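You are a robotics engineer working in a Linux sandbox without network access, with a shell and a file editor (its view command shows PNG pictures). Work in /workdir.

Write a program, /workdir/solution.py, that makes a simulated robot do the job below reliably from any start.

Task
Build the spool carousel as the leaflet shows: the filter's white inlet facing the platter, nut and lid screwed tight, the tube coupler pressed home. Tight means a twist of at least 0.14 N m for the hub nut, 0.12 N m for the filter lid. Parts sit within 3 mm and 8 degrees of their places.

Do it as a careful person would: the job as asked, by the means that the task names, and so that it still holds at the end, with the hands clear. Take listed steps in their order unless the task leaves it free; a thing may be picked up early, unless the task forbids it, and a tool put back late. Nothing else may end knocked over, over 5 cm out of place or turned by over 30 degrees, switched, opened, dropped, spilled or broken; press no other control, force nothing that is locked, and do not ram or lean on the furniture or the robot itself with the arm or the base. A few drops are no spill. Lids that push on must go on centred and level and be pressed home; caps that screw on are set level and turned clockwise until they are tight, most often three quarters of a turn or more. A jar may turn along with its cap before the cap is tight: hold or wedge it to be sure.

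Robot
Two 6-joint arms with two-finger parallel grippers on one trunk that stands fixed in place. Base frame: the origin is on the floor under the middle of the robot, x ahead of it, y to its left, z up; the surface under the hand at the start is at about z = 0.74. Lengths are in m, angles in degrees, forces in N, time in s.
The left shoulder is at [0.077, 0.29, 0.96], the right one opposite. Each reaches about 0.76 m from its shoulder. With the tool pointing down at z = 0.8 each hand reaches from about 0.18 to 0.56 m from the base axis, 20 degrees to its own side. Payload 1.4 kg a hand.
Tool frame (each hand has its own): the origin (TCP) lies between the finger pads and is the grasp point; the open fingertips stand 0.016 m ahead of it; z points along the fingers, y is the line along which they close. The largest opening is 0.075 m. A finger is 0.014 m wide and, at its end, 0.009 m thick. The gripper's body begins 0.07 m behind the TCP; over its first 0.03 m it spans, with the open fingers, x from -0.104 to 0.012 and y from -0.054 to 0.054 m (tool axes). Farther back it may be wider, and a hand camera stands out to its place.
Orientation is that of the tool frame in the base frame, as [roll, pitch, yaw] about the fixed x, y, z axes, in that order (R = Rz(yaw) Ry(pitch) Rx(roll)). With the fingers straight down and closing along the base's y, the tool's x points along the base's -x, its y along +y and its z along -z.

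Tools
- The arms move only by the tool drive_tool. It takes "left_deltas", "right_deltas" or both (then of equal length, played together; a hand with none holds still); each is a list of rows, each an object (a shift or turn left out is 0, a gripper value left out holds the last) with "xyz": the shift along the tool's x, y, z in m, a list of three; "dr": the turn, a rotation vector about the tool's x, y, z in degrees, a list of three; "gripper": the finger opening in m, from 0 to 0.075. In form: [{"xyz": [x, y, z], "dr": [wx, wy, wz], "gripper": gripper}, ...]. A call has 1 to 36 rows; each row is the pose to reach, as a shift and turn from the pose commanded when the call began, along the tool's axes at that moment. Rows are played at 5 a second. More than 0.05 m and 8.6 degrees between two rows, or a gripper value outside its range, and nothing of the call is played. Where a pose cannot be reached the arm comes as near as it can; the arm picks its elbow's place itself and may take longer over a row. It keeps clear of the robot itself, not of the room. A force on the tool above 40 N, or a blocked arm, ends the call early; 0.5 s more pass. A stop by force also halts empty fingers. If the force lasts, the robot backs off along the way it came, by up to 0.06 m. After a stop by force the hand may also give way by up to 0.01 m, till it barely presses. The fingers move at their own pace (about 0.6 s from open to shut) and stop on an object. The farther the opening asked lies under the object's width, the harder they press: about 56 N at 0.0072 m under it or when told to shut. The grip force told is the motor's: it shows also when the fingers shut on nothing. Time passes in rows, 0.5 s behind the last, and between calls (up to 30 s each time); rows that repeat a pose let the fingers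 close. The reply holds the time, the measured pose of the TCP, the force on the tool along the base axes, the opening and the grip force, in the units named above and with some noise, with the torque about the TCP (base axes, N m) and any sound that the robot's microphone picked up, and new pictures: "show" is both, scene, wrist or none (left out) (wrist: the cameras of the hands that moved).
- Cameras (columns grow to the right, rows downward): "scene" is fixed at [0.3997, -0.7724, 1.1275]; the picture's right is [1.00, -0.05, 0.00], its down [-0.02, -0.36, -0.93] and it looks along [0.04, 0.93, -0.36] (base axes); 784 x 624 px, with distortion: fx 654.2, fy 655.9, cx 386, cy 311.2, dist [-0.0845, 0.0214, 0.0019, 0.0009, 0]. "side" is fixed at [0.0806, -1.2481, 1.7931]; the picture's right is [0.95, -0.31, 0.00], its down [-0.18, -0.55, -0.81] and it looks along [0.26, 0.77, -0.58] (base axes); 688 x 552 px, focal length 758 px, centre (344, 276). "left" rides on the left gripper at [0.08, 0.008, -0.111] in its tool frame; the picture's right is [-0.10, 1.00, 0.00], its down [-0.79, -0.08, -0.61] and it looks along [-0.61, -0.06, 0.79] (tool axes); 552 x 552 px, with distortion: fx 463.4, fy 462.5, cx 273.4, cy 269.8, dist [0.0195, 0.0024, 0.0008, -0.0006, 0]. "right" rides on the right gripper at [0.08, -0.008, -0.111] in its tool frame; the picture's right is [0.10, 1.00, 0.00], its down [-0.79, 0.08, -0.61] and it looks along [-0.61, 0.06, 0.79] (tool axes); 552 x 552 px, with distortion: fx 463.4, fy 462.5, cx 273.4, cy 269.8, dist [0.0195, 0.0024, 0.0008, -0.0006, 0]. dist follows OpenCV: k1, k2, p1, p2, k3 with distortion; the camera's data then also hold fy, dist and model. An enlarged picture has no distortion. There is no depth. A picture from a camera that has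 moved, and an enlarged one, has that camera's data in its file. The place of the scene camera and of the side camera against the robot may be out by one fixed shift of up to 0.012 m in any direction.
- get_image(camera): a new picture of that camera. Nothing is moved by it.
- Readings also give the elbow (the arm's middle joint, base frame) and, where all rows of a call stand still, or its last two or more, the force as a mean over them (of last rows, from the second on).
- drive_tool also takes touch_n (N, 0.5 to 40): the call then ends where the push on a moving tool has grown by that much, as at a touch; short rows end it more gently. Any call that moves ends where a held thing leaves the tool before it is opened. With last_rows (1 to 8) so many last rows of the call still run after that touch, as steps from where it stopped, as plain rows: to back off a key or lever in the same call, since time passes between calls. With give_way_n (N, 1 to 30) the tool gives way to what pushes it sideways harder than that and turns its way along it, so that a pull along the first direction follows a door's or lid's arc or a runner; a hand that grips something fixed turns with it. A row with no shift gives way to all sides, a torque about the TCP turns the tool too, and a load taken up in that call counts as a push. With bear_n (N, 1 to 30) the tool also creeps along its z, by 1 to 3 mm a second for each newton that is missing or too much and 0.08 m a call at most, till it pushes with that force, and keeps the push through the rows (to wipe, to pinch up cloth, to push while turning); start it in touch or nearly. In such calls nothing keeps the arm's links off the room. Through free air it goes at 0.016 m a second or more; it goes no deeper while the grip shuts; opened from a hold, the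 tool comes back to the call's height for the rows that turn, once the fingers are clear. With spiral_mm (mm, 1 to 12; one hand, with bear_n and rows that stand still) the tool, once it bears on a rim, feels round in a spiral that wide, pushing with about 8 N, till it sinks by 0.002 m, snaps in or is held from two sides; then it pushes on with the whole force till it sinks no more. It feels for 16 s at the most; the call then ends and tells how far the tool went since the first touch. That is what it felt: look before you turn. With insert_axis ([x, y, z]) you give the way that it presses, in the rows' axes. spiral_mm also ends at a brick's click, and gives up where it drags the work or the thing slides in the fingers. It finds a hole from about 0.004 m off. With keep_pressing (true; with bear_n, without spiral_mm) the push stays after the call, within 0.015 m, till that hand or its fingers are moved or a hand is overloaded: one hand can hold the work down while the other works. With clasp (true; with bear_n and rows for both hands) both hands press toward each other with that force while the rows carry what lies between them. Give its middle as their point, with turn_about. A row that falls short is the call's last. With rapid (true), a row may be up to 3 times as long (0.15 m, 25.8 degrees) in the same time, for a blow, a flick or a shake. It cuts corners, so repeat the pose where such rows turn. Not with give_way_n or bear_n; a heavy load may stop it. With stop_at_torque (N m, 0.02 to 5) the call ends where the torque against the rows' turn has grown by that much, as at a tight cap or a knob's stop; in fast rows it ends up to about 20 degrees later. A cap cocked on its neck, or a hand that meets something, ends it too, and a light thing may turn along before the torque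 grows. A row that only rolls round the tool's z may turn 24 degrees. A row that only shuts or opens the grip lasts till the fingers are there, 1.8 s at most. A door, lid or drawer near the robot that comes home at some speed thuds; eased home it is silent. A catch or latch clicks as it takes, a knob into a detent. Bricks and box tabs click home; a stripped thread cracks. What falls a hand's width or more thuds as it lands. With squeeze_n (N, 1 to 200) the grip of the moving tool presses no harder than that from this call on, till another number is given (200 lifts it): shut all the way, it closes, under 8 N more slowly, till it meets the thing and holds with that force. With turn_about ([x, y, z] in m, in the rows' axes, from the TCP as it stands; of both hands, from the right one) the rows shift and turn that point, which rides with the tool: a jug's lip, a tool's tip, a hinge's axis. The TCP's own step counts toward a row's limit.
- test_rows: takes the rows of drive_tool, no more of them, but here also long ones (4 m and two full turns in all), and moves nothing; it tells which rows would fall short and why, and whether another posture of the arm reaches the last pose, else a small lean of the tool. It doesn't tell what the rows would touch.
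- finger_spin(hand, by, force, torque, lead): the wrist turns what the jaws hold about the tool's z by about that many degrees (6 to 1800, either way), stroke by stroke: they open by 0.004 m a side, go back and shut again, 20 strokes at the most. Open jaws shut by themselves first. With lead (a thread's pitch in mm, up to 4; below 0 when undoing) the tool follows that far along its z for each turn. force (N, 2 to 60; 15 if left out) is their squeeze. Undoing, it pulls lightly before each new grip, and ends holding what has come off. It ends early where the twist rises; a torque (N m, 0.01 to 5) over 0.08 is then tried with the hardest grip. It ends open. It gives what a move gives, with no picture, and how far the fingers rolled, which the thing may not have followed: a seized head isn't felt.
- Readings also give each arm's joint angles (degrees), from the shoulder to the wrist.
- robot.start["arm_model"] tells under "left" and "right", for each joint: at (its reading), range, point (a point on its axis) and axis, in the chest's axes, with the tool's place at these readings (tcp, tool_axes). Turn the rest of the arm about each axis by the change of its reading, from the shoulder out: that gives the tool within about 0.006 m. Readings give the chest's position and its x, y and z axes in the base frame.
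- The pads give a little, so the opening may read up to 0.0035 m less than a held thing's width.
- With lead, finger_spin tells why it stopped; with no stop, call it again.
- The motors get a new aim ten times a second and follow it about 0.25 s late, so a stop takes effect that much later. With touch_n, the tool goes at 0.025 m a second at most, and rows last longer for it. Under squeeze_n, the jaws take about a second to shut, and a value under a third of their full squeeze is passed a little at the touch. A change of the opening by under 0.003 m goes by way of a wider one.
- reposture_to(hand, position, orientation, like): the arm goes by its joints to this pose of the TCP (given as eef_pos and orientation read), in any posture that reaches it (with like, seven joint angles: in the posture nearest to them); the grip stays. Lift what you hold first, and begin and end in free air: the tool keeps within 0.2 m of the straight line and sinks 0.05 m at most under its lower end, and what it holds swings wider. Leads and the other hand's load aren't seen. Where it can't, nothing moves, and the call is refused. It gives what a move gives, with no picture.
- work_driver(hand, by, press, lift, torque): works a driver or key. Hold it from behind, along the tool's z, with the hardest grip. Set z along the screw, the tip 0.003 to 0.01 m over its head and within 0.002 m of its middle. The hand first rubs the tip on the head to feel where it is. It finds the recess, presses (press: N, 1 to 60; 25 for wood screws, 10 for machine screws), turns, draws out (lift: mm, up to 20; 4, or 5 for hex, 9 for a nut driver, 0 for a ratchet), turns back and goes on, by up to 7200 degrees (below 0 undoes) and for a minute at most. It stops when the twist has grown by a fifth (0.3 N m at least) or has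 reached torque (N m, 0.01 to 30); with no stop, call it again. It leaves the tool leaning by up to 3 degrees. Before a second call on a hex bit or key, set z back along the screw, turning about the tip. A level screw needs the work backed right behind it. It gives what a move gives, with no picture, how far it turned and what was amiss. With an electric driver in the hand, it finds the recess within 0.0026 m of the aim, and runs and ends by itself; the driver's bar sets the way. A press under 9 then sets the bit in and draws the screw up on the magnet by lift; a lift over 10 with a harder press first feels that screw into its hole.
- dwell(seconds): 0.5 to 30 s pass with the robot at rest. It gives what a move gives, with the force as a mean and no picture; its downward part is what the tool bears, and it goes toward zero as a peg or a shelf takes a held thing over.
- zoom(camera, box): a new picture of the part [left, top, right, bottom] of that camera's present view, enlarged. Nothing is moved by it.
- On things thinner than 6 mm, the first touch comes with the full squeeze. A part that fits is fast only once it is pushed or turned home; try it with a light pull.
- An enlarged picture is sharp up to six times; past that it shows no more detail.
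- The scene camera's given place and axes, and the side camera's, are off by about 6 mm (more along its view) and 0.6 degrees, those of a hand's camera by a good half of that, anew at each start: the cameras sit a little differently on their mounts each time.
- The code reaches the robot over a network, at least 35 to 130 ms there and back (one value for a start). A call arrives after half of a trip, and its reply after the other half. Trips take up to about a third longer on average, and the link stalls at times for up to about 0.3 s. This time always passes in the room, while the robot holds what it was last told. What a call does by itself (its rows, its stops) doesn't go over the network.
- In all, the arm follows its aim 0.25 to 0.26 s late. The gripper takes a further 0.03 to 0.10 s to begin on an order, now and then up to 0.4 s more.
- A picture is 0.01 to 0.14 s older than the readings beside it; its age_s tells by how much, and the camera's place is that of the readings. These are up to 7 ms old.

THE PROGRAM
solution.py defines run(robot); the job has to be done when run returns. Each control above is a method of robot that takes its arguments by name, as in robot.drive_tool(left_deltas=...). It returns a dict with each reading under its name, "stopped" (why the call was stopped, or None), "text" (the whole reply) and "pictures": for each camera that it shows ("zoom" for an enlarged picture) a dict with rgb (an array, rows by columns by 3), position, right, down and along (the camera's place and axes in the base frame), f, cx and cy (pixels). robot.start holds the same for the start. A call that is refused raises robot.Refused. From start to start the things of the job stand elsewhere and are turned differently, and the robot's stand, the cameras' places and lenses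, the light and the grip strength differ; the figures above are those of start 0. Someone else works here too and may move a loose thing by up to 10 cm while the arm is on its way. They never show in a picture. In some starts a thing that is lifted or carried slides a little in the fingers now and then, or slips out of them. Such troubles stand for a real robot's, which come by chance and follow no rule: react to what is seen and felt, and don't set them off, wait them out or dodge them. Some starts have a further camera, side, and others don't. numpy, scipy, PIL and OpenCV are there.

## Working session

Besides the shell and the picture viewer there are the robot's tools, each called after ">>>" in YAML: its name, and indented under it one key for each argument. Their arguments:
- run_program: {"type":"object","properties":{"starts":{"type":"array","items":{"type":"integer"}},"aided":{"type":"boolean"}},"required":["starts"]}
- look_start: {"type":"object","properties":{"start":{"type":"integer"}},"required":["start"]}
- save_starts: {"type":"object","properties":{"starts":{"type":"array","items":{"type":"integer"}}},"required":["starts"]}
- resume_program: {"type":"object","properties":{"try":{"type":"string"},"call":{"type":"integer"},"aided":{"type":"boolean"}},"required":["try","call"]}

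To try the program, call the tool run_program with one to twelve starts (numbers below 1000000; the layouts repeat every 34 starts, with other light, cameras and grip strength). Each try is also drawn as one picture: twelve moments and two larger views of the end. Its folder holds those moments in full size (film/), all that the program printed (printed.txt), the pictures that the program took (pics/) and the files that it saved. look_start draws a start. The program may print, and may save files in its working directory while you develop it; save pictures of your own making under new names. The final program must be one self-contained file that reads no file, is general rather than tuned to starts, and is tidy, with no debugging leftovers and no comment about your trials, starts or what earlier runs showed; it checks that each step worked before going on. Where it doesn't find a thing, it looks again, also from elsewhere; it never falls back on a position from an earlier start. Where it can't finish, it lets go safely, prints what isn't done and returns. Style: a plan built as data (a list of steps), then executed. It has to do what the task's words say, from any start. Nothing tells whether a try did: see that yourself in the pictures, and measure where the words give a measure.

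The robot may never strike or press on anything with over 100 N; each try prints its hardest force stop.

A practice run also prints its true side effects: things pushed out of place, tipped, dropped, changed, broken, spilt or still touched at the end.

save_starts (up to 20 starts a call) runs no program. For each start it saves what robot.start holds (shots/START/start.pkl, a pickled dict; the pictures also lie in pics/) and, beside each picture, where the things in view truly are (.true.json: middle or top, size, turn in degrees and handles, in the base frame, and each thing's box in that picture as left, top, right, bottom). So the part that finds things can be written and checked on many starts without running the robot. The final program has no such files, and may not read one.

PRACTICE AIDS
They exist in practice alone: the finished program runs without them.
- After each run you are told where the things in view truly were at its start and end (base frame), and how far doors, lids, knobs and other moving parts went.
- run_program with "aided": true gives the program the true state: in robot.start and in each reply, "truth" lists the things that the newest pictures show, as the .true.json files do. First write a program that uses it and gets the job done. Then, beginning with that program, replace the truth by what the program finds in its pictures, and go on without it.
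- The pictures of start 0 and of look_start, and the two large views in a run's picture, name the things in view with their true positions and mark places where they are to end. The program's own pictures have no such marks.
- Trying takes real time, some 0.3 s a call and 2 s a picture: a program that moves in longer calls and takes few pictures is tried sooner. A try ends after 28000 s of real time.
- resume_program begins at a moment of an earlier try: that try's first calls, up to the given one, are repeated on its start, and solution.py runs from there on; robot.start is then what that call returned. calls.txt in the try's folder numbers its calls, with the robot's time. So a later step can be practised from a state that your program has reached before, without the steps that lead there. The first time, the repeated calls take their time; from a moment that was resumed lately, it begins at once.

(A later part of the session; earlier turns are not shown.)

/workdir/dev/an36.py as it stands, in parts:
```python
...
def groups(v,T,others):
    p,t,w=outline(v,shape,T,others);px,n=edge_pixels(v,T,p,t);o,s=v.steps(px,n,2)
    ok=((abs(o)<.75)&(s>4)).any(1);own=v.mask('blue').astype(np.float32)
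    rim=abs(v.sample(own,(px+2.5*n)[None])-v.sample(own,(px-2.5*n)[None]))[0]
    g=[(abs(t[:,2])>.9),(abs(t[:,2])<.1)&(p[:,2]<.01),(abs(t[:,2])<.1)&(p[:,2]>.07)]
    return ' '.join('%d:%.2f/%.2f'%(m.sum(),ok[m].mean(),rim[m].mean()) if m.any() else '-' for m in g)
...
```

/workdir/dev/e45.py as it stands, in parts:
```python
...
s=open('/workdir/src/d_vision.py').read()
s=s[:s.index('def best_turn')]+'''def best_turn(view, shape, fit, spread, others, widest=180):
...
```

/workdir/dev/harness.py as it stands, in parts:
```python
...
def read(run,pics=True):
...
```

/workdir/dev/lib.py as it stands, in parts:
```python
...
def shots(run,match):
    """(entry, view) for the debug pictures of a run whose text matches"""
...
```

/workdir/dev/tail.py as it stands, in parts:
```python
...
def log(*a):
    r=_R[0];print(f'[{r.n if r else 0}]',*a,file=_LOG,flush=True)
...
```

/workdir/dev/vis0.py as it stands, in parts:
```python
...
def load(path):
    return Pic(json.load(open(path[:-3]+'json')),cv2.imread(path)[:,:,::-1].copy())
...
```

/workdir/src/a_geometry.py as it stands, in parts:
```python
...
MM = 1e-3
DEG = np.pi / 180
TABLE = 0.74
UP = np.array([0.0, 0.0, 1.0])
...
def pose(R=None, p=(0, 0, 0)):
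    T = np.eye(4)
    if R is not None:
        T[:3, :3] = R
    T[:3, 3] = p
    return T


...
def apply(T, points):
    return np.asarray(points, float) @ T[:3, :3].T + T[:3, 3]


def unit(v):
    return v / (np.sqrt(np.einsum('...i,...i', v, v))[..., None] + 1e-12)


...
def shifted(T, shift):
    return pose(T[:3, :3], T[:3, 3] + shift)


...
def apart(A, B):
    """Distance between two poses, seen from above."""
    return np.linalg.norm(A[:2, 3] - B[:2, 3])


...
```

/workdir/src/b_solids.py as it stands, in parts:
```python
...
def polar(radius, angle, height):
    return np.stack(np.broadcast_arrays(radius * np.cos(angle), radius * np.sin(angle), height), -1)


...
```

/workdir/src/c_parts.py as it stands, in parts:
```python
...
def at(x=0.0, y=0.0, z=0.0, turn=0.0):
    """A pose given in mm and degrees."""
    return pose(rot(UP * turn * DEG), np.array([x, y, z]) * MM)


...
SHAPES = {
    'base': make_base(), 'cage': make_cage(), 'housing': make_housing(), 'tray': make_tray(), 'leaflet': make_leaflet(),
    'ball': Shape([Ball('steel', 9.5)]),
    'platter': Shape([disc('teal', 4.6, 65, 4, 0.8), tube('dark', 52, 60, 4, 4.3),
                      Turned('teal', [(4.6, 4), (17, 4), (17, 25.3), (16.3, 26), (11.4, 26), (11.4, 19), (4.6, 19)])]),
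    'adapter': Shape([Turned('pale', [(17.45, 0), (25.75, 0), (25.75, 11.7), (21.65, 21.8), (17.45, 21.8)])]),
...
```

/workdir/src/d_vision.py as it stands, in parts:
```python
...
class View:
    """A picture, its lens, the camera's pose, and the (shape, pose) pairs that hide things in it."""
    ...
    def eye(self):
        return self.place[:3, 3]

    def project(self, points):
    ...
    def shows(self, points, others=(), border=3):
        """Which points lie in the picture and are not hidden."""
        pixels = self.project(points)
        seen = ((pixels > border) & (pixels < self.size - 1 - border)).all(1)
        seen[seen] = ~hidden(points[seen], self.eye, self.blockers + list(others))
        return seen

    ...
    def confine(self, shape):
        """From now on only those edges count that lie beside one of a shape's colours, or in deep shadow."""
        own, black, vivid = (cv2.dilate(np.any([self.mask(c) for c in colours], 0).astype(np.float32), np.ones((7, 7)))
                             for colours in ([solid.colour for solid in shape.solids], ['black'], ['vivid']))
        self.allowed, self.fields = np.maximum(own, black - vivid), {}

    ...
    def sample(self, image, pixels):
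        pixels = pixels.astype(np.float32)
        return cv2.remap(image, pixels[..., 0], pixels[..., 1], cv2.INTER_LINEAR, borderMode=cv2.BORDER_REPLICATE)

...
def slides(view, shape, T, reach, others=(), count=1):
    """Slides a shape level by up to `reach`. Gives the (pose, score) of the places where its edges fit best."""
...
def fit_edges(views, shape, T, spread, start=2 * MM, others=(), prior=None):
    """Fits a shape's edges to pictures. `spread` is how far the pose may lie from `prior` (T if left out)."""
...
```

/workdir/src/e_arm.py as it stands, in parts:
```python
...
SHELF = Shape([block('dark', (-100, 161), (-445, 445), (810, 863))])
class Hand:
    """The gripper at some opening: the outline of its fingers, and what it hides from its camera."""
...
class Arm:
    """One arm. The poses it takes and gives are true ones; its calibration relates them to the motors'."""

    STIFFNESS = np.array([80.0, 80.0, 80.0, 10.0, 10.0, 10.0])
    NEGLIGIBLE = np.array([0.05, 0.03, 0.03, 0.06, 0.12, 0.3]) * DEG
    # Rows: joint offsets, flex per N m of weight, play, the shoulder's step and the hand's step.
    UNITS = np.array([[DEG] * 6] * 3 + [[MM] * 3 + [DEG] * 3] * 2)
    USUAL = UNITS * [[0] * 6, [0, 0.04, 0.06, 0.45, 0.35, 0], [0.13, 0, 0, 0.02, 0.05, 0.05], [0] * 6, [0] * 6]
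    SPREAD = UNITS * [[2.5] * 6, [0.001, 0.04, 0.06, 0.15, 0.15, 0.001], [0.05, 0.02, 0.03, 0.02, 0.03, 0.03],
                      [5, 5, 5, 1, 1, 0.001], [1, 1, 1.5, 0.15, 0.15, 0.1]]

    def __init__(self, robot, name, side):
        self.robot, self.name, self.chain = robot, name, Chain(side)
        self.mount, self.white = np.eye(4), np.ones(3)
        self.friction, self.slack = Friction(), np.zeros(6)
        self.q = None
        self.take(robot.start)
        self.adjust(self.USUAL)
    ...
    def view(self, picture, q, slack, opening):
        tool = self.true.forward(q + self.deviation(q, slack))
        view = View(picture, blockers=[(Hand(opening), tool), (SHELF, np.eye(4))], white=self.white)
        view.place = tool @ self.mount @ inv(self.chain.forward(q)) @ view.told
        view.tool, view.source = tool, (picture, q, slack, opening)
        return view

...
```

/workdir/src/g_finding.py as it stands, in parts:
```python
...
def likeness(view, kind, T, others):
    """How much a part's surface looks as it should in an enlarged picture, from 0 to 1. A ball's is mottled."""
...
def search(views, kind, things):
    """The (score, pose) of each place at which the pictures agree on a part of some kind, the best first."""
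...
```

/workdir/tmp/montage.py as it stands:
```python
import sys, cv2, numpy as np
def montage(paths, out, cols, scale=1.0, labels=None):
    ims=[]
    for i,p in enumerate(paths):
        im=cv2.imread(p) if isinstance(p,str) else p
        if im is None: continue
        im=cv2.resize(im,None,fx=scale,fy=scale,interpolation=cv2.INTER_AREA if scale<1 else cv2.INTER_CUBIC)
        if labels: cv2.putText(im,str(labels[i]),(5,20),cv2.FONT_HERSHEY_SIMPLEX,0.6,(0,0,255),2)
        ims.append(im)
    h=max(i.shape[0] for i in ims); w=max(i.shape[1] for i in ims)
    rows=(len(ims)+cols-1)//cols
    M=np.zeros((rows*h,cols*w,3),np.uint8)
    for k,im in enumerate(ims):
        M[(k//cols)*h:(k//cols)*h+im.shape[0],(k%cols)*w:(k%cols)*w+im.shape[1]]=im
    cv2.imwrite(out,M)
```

```bash
cd /workdir; export OMP_NUM_THREADS=1; sed -i 's/\[5, 5, 5, 1, 1, 0.001\]/[10, 10, 5, 1, 1, 0.001]/' src/e_arm.py; cd dev; cat > an46.py <<'E'
# collect loose-ball measures
from lib import *
D=[]
for run in sorted(glob.glob('/workdir/runs/02[89]_start*')+glob.glob('/workdir/runs/030_start*')):
    run=run.split('/')[-1]
    try:
        for e,v in shots(run,'^ball'):
            if e['T'][2,3]<TABLE+.0045 or not any(s is SHAPES['cage'] and apart(T,e['T'])<.05 for s,T in e['others']):
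                p=dict(v.source[0]);p['rgb']=cv2.imencode('.png',p['rgb'])[1]
                D.append(dict(run=run,n=e['n'],text=e['text'],T=e['T'],others=e['poses'][0][2],p=p,place=e['place'],tool=e['tool'],opening=e['opening'],white=e['white']))
    except Exception as x: print(run,x)
print(len(D));sh=np.array([[float(a) for a in d['text'].split()[1:]] for d in D]);print(np.percentile(sh,[0,2,5,10,25,50],axis=0))
for i in range(0,len(D),60): pickle.dump(D[i:i+60],open(f'/workdir/tmp/balls{i//60}.pkl','wb'))
F=[sorted(glob.glob(f"/workdir/runs/{d['run']}/dbg/{d['n']:04d}*ball*"))[0] for d,s in zip(D,sh) if s[0]<.56 and s[1]>.3]
I=[cv2.resize(cv2.imread(f),(552,552)) for f in F[:24]];montage(I,'/workdir/tmp/m.png',6,1400/552/6);print(len(F))
E
python3 an46.py
```

```text
304
[[0.   0.  ]
 [0.32 0.45]
 [0.39 0.71]
 [0.47 0.95]
 [0.63 1.  ]
 [0.83 1.  ]]
51
```

View /workdir/tmp/m.png

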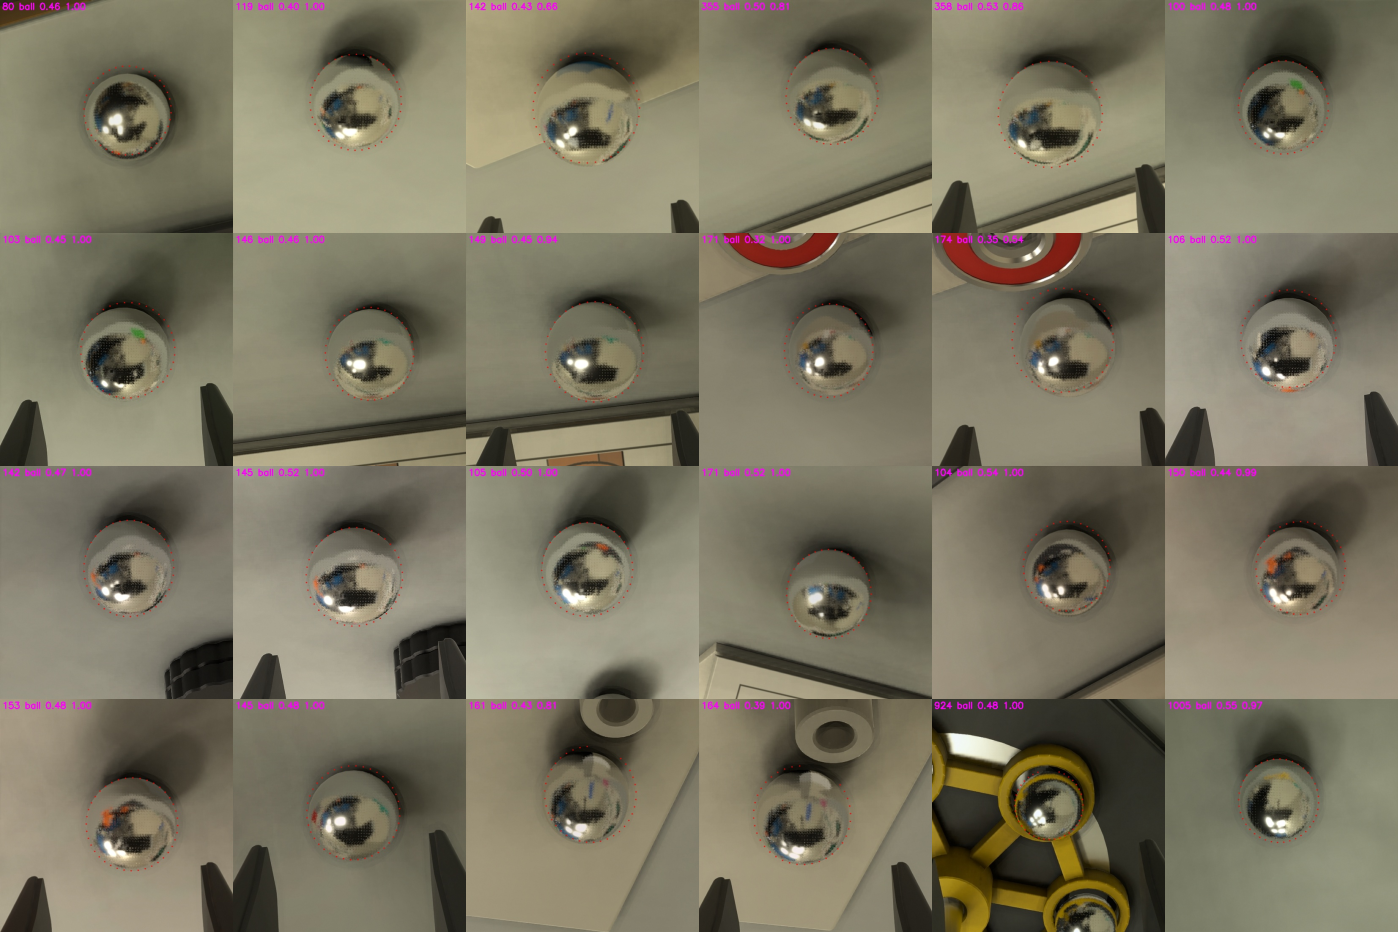

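```bash
cd /workdir/dev; export OMP_NUM_THREADS=1; cat > an47.py <<'E'
from lib import *
def data():
    for f in sorted(glob.glob('/workdir/tmp/balls*.pkl')):
        for d in pickle.load(open(f,'rb')):
            p=dict(d['p'],rgb=cv2.imdecode(d['p']['rgb'],1))
            v=View(p,d['place'],[(Hand(d['opening']),d['tool']),(SHELF,np.eye(4))],d['white']);v.tool=d['tool']
            yield d,v,[(SHAPES[a],b) for a,b in d['others']]
if __name__=='__main__':
  shape=SHAPES['ball'];R=[]
  for d,v,ot in data():
    s0,l0=map(float,d['text'].split()[1:])
    if l0<.3: continue
    v.confine(shape);T=d['T'];ray=unit(apply(T,shape.middle)-v.eye)
    C=np.diag([2*MM]*3+[.001]*3)**2;C[:3,:3]+=np.outer(ray,ray)*(8*MM)**2
    tried=[pair for k in (-5,0,5,10) for pair in slides(v,shape,shifted(T,ray*k*MM),.004,ot,3)]
    fits=[fit_edges([v],shape,G,C,1*MM,ot) for G,_ in sorted(tried,key=lambda p:-p[1])[:6]]
    f=max(fits,key=lambda f:f.share);e=f.pose[:3,3]-T[:3,3]
    reach=min(np.hypot(T[0,3]-.06,T[1,3]-y) for y in(.3,-.3))
    R.append((s0,f.share,e@ray/MM,np.linalg.norm(e-ray*(e@ray))/MM,reach,np.linalg.norm(apply(T,shape.middle)-v.eye)))
    if s0<.5 or f.share<.5: print(d['run'],d['n'],np.array(R[-1]))
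  R=np.array(R);print(np.percentile(R,[2,10,50,90,98],axis=0))
  for lo,hi in((0,.35),(.35,.45),(.45,.52),(.52,.7)):
    m=(R[:,4]>lo)&(R[:,4]<=hi);print(lo,hi,m.sum(),R[m].mean(0),R[m,2].std())
E
python3 an47.py
```

```text
028_start15 80 [0.46 0.6  8.03 1.34 0.34 0.17]
028_start15 119 [0.4  0.59 8.94 0.59 0.45 0.16]
028_start15 142 [0.43 0.46 7.76 0.86 0.6  0.14]
028_start18 100 [0.48 0.56 9.51 0.57 0.35 0.17]
028_start18 103 [0.45 0.68 8.98 0.97 0.35 0.16]
028_start18 146 [0.46 0.77 3.81 0.33 0.61 0.16]
028_start18 149 [0.45 0.73 3.49 0.18 0.61 0.16]
028_start19 171 [0.32 0.67 5.74 0.71 0.58 0.16]
028_start19 174 [0.35 0.6  8.74 1.64 0.58 0.15]
028_start20 142 [0.47 0.74 5.33 0.32 0.47 0.17]
028_start22 108 [0.63 0.5  5.95 0.41 0.45 0.16]
029_start23 150 [0.44 0.55 6.53 1.53 0.53 0.17]
029_start23 153 [0.48 0.6  7.92 0.52 0.53 0.17]
029_start26 145 [0.48 0.61 7.42 0.55 0.48 0.16]
029_start26 161 [0.43 0.77 6.04 1.35 0.55 0.17]
029_start26 164 [0.39 0.7  6.44 0.42 0.55 0.16]
029_start27 924 [ 0.48  0.7  -7.07  1.43  0.31  0.22]
029_start29 169 [0.48 0.73 5.82 1.89 0.55 0.22]
029_start30 122 [0.47 0.7  7.26 1.25 0.5  0.16]
029_start30 140 [0.4  0.73 5.45 0.32 0.63 0.16]
029_start30 143 [0.36 0.72 9.51 0.85 0.63 0.16]
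030_start1 107 [0.41 0.64 8.52 0.61 0.53 0.17]
030_start2 65 [0.49 0.83 1.74 1.6  0.44 0.18]
030_start2 87 [0.43 0.64 7.5  0.46 0.43 0.17]
030_start2 90 [0.46 0.73 8.93 1.12 0.43 0.16]
030_start2 173 [ 0.35  0.53 14.78  2.33  0.61  0.28]
030_start2 251 [ 0.33  0.56 13.77  2.49  0.61  0.27]
030_start2 329 [ 0.35  0.62 12.91  1.39  0.61  0.28]
030_start2 407 [ 0.43  0.57 10.5   0.39  0.62  0.28]
030_start2 427 [0.47 0.82 7.84 1.1  0.61 0.15]
030_start30 122 [0.49 0.77 7.09 0.45 0.5  0.17]
030_start30 142 [0.35 0.69 6.59 1.04 0.63 0.16]
030_start30 145 [0.38 0.74 8.98 1.42 0.63 0.16]
030_start30 170 [0.38 0.72 3.7  0.94 0.6  0.16]
030_start31 168 [ 0.49  0.67 -0.32  1.33  0.28  0.18]
030_start31 171 [ 0.49  0.6  11.36  1.11  0.28  0.16]
030_start33 176 [ 0.44  0.51 10.19  1.76  0.52  0.15]
[[ 0.36  0.56 -0.17  0.    0.23  0.15]
 [ 0.48  0.63  0.02  0.    0.28  0.16]
 [ 0.83  0.84  0.88  0.02  0.41  0.17]
 [ 0.99  0.99  7.14  0.99  0.6   0.19]
 [ 1.    1.   10.21  1.64  0.65  0.28]]
0 0.35 95 [0.9  0.91 0.91 0.13 0.29 0.17] 2.1956195753395495
0.35 0.45 96 [0.83 0.86 1.6  0.15 0.4  0.17] 2.306566560264907
0.45 0.52 42 [0.69 0.76 3.17 0.32 0.48 0.17] 2.410015486615319
0.52 0.7 65 [0.59 0.72 4.95 0.5  0.59 0.18] 3.562115407705164
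```

```bash
cd /workdir/dev; export OMP_NUM_THREADS=1; cat > an48.py <<'E'
import glob,re,numpy as np,collections
np.set_printoptions(precision=2,suppress=True,linewidth=190)
D=collections.defaultdict(list)
for f in sorted(glob.glob('/workdir/runs/02[89]_start*/log.txt')+glob.glob('/workdir/runs/030_start*/log.txt')):
    kind=None;st=0
    L=open(f).read().split('\n')
    for i,l in enumerate(L):
        m=re.match(r'\[\d+\] (\w+) (left|right) [\d.]+ at',l)
        if m: kind,arm=m.groups();st=0
        m=re.search(r'grasp [\d.]+ at (\S+) (\S+) (\S+) yaw (\S+) pitch (\S+)',l)
        if m: x,y,z,yaw,pitch=map(float,m.groups());st=1
        if st==1 and ' held ' in l and 'TROUBLE' not in l:
            st=0;a=[float(t) for t in re.findall(r'-?\d+\.?\d*',l.split('held')[1])]
            if ' slid ' in L[i+1]:
                b=[float(t) for t in re.findall(r'-?\d+\.?\d*',L[i+1].split('slid')[1])]
                if b[0]>a[0]+.05: a=b
            D[kind].append((np.hypot(x-60,y-(300 if arm=='left' else -300)),pitch,a[0],a[2],a[4]))
for k,v in D.items():
    v=np.array(v)
    print(k,end=': ')
    for lo,hi in((0,350),(350,450),(450,520),(520,700)):
        m=(v[:,0]>lo)&(v[:,0]<=hi)
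        if m.sum(): print(f'[{lo}] n{m.sum()} p{v[m,1].mean():.0f} sh{v[m,2].mean():.2f} x{v[m,3].mean():.1f}±{v[m,3].std():.1f} z{v[m,4].mean():.1f}±{v[m,4].std():.1f}',end=' | ')
    print()
E
python3 an48.py
```

```text
cage: [0] n20 p-7 sh0.74 x0.2±0.7 z0.3±1.0 | [350] n4 p-1 sh0.63 x-1.5±1.4 z1.1±2.2 | 
ball: [0] n41 p-6 sh0.82 x1.0±1.0 z-1.1±1.5 | [350] n40 p2 sh0.82 x0.8±0.9 z-0.8±1.2 | [450] n24 p11 sh0.79 x1.8±1.7 z-1.7±2.0 | [520] n38 p28 sh0.84 x1.9±1.4 z-2.4±2.0 | 
post: [0] n4 p3 sh0.90 x0.8±1.1 z-0.1±0.2 | [350] n1 p25 sh0.97 x0.7±0.0 z0.0±0.0 | [450] n5 p-5 sh0.83 x1.2±1.5 z-0.1±0.3 | [520] n15 p28 sh0.89 x1.6±2.3 z-1.7±2.8 | 
platter: [0] n1 p-5 sh0.71 x-0.3±0.0 z1.0±0.0 | [350] n3 p-2 sh0.83 x0.2±0.2 z0.1±0.4 | [450] n12 p-3 sh0.80 x-0.0±1.2 z0.1±0.4 | [520] n5 p0 sh0.79 x0.5±0.8 z0.3±0.8 | 
adapter: [0] n7 p-0 sh0.81 x-0.0±0.5 z0.3±0.5 | [350] n3 p-7 sh0.85 x0.6±0.9 z0.7±0.2 | [450] n7 p-1 sh0.83 x-0.0±0.6 z0.3±0.6 | [520] n4 p-8 sh0.85 x-0.5±1.0 z-0.1±0.4 | 
bearing: [350] n3 p2 sh0.83 x0.4±0.7 z-0.3±0.3 | [450] n6 p-2 sh0.88 x1.6±0.9 z-0.8±1.5 | [520] n13 p-9 sh0.88 x-0.1±1.2 z0.3±1.5 | 
washer: [450] n6 p-2 sh0.91 x1.8±0.8 z-0.2±0.8 | [520] n15 p-1 sh0.93 x0.1±1.6 z0.1±0.7 | 
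nut: [0] n8 p-1 sh0.88 x1.8±0.8 z-1.6±0.8 | [350] n6 p7 sh0.90 x1.5±1.2 z-1.0±1.2 | [450] n5 p5 sh0.93 x1.2±2.2 z-0.9±1.0 | [520] n1 p-10 sh0.85 x0.5±0.0 z0.1±0.0 | 
housing: [0] n18 p-5 sh0.78 x0.1±0.7 z-0.4±1.4 | [350] n6 p-6 sh0.74 x0.9±0.7 z-0.2±0.5 | [450] n9 p6 sh0.74 x0.3±0.7 z-0.3±0.8 | [520] n2 p26 sh0.74 x0.8±0.6 z-0.0±0.2 | 
felt: [0] n3 p-3 sh1.00 x-0.2±0.4 z0.5±0.2 | [350] n4 p1 sh0.97 x-0.5±1.0 z-0.0±0.4 | [450] n8 p2 sh0.91 x-0.4±1.3 z1.0±1.6 | [520] n6 p4 sh1.00 x0.2±1.2 z-0.1±0.6 | 
lid: [0] n7 p9 sh0.94 x0.3±0.6 z-0.3±0.8 | [350] n3 p2 sh0.96 x0.9±0.5 z-0.1±0.4 | [450] n7 p13 sh0.93 x0.5±1.0 z-0.2±0.5 | [520] n2 p26 sh0.93 x0.6±0.8 z0.3±0.2 | 
coupler: [0] n5 p-5 sh0.87 x0.6±1.0 z-0.1±0.2 | [350] n7 p-9 sh0.90 x0.8±0.5 z-0.0±0.4 | [450] n6 p8 sh0.89 x0.5±0.5 z-0.4±0.3 | [520] n2 p28 sh0.90 x-0.3±0.3 z-0.7±0.3 | 
```

```bash
cd /workdir/dev; export OMP_NUM_THREADS=1; cat > an49.py <<'E'
from an47 import *
def like2(view,T,others,r=6,k=1):
    count, facing = np.arange(150), view.place[:3, :3].T
    points = polar(np.sqrt(count / 150) * r * MM, count * 2.4, 0.0)[:, None] + polar(0.25 * MM, np.arange(6) * 60 * DEG, 0.0)
    m=apply(T, SHAPES['ball'].middle)
    points = m+9.5*MM*unit(unit(view.eye-m)+k*UP) + points @ facing
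    seen = view.shows(points[:, 0], others)
    return np.median(view.sample(view.image, view.project(points))[seen].std(1).mean(1)) / 7.8 if seen.sum() > 30 else 0.0
R=[];N=[]
for d,v,ot in data():
    s0,l0=map(float,d['text'].split()[1:])
    row=[s0,likeness(v,'ball',d['T'],ot)]+[like2(v,d['T'],ot,r,k) for r,k in((5.5,0),(5.5,1),(5,1),(4.5,1))]
    if l0<.8: print(d['run'],d['n'],np.array(row))
    if l0>.3: R.append(row)
print(np.percentile(R,[0,2,10,50],axis=0))
# empty pockets
for run in ('030_start27','030_start2','030_start31','029_start25'):
    for e,v in shots(run,'^cage'):
        if e['T'][2,3]<TABLE+.004: continue
        balls=[T for s,T in e['others'] if s is SHAPES['ball']]
        for a in range(0,360,60):
            T=e['T']@at(turn=a)@at(42)
            if min([apart(T,B) for B in balls]+[1])>.02 and v.shows(apply(T,SHAPES['ball'].dots),e['others']).mean()>.8:
                N.append([likeness(v,'ball',T,e['others'])]+[like2(v,T,e['others'],r,k) for r,k in((5.5,0),(5.5,1),(5,1),(4.5,1))])
print(len(N),np.percentile(N,[50,90,98,100],axis=0))
E
python3 an49.py
```

```text
028_start15 142 [0.43 0.66 0.71 1.22 1.26 1.41]
028_start15 159 [0.63 0.54 0.59 0.72 0.74 0.68]
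028_start15 161 [0.06 0.07 0.07 0.07 0.07 0.07]
028_start15 240 [0.67 0.53 0.72 0.86 0.73 0.71]
028_start15 242 [0.14 0.15 0.17 0.15 0.16 0.16]
028_start15 257 [0.07 0.08 0.08 0.08 0.07 0.08]
028_start15 335 [0.62 0.51 0.67 0.85 0.85 0.66]
028_start19 174 [0.35 0.54 0.6  1.48 1.61 1.5 ]
029_start27 445 [0. 0. 0. 0. 0. 0.]
029_start27 929 [1.   0.74 0.85 1.64 1.7  1.67]
029_start30 122 [0.47 0.78 1.05 1.16 1.29 1.43]
030_start1 158 [0.91 0.61 0.59 1.11 1.15 1.11]
030_start1 202 [0.12 0.09 0.09 0.1  0.1  0.11]
030_start1 211 [0.11 0.25 0.26 0.26 0.25 0.27]
030_start2 173 [0.35 0.45 0.49 0.92 0.73 0.9 ]
030_start2 251 [0.33 0.55 0.73 1.25 1.21 1.29]
030_start2 329 [0.35 0.46 0.5  0.87 0.75 0.74]
030_start2 407 [0.43 0.76 0.81 0.95 0.96 0.98]
030_start30 145 [0.38 0.7  0.88 1.61 1.78 1.92]
[[0.32 0.45 0.49 0.72 0.73 0.66]
 [0.36 0.55 0.71 0.95 0.95 0.97]
 [0.48 1.   1.06 1.12 1.23 1.37]
 [0.83 1.   1.66 1.41 1.53 1.7 ]]
113 [[0.1  0.1  0.36 0.35 0.34]
 [0.45 0.48 0.74 0.75 0.77]
 [0.57 0.6  0.9  0.9  0.9 ]
 [0.6  0.64 0.94 0.92 1.  ]]
```

```bash
cd /workdir; ls; wc -l src/*.py
```

```text
dev
old
pics
runs
shots
solution.py
src
start0
state
tmp
   194 src/a_geometry.py
   212 src/b_solids.py
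   122 src/c_parts.py
   248 src/d_vision.py
   249 src/e_arm.py
    63 src/f_calibration.py
   274 src/g_finding.py
   139 src/h_room.py
   280 src/i_bench.py
    96 src/j_grasps.py
   284 src/k_handling.py
   101 src/l_screwing.py
   348 src/m_fitting.py
    32 src/n_plan.py
  2642 total
```

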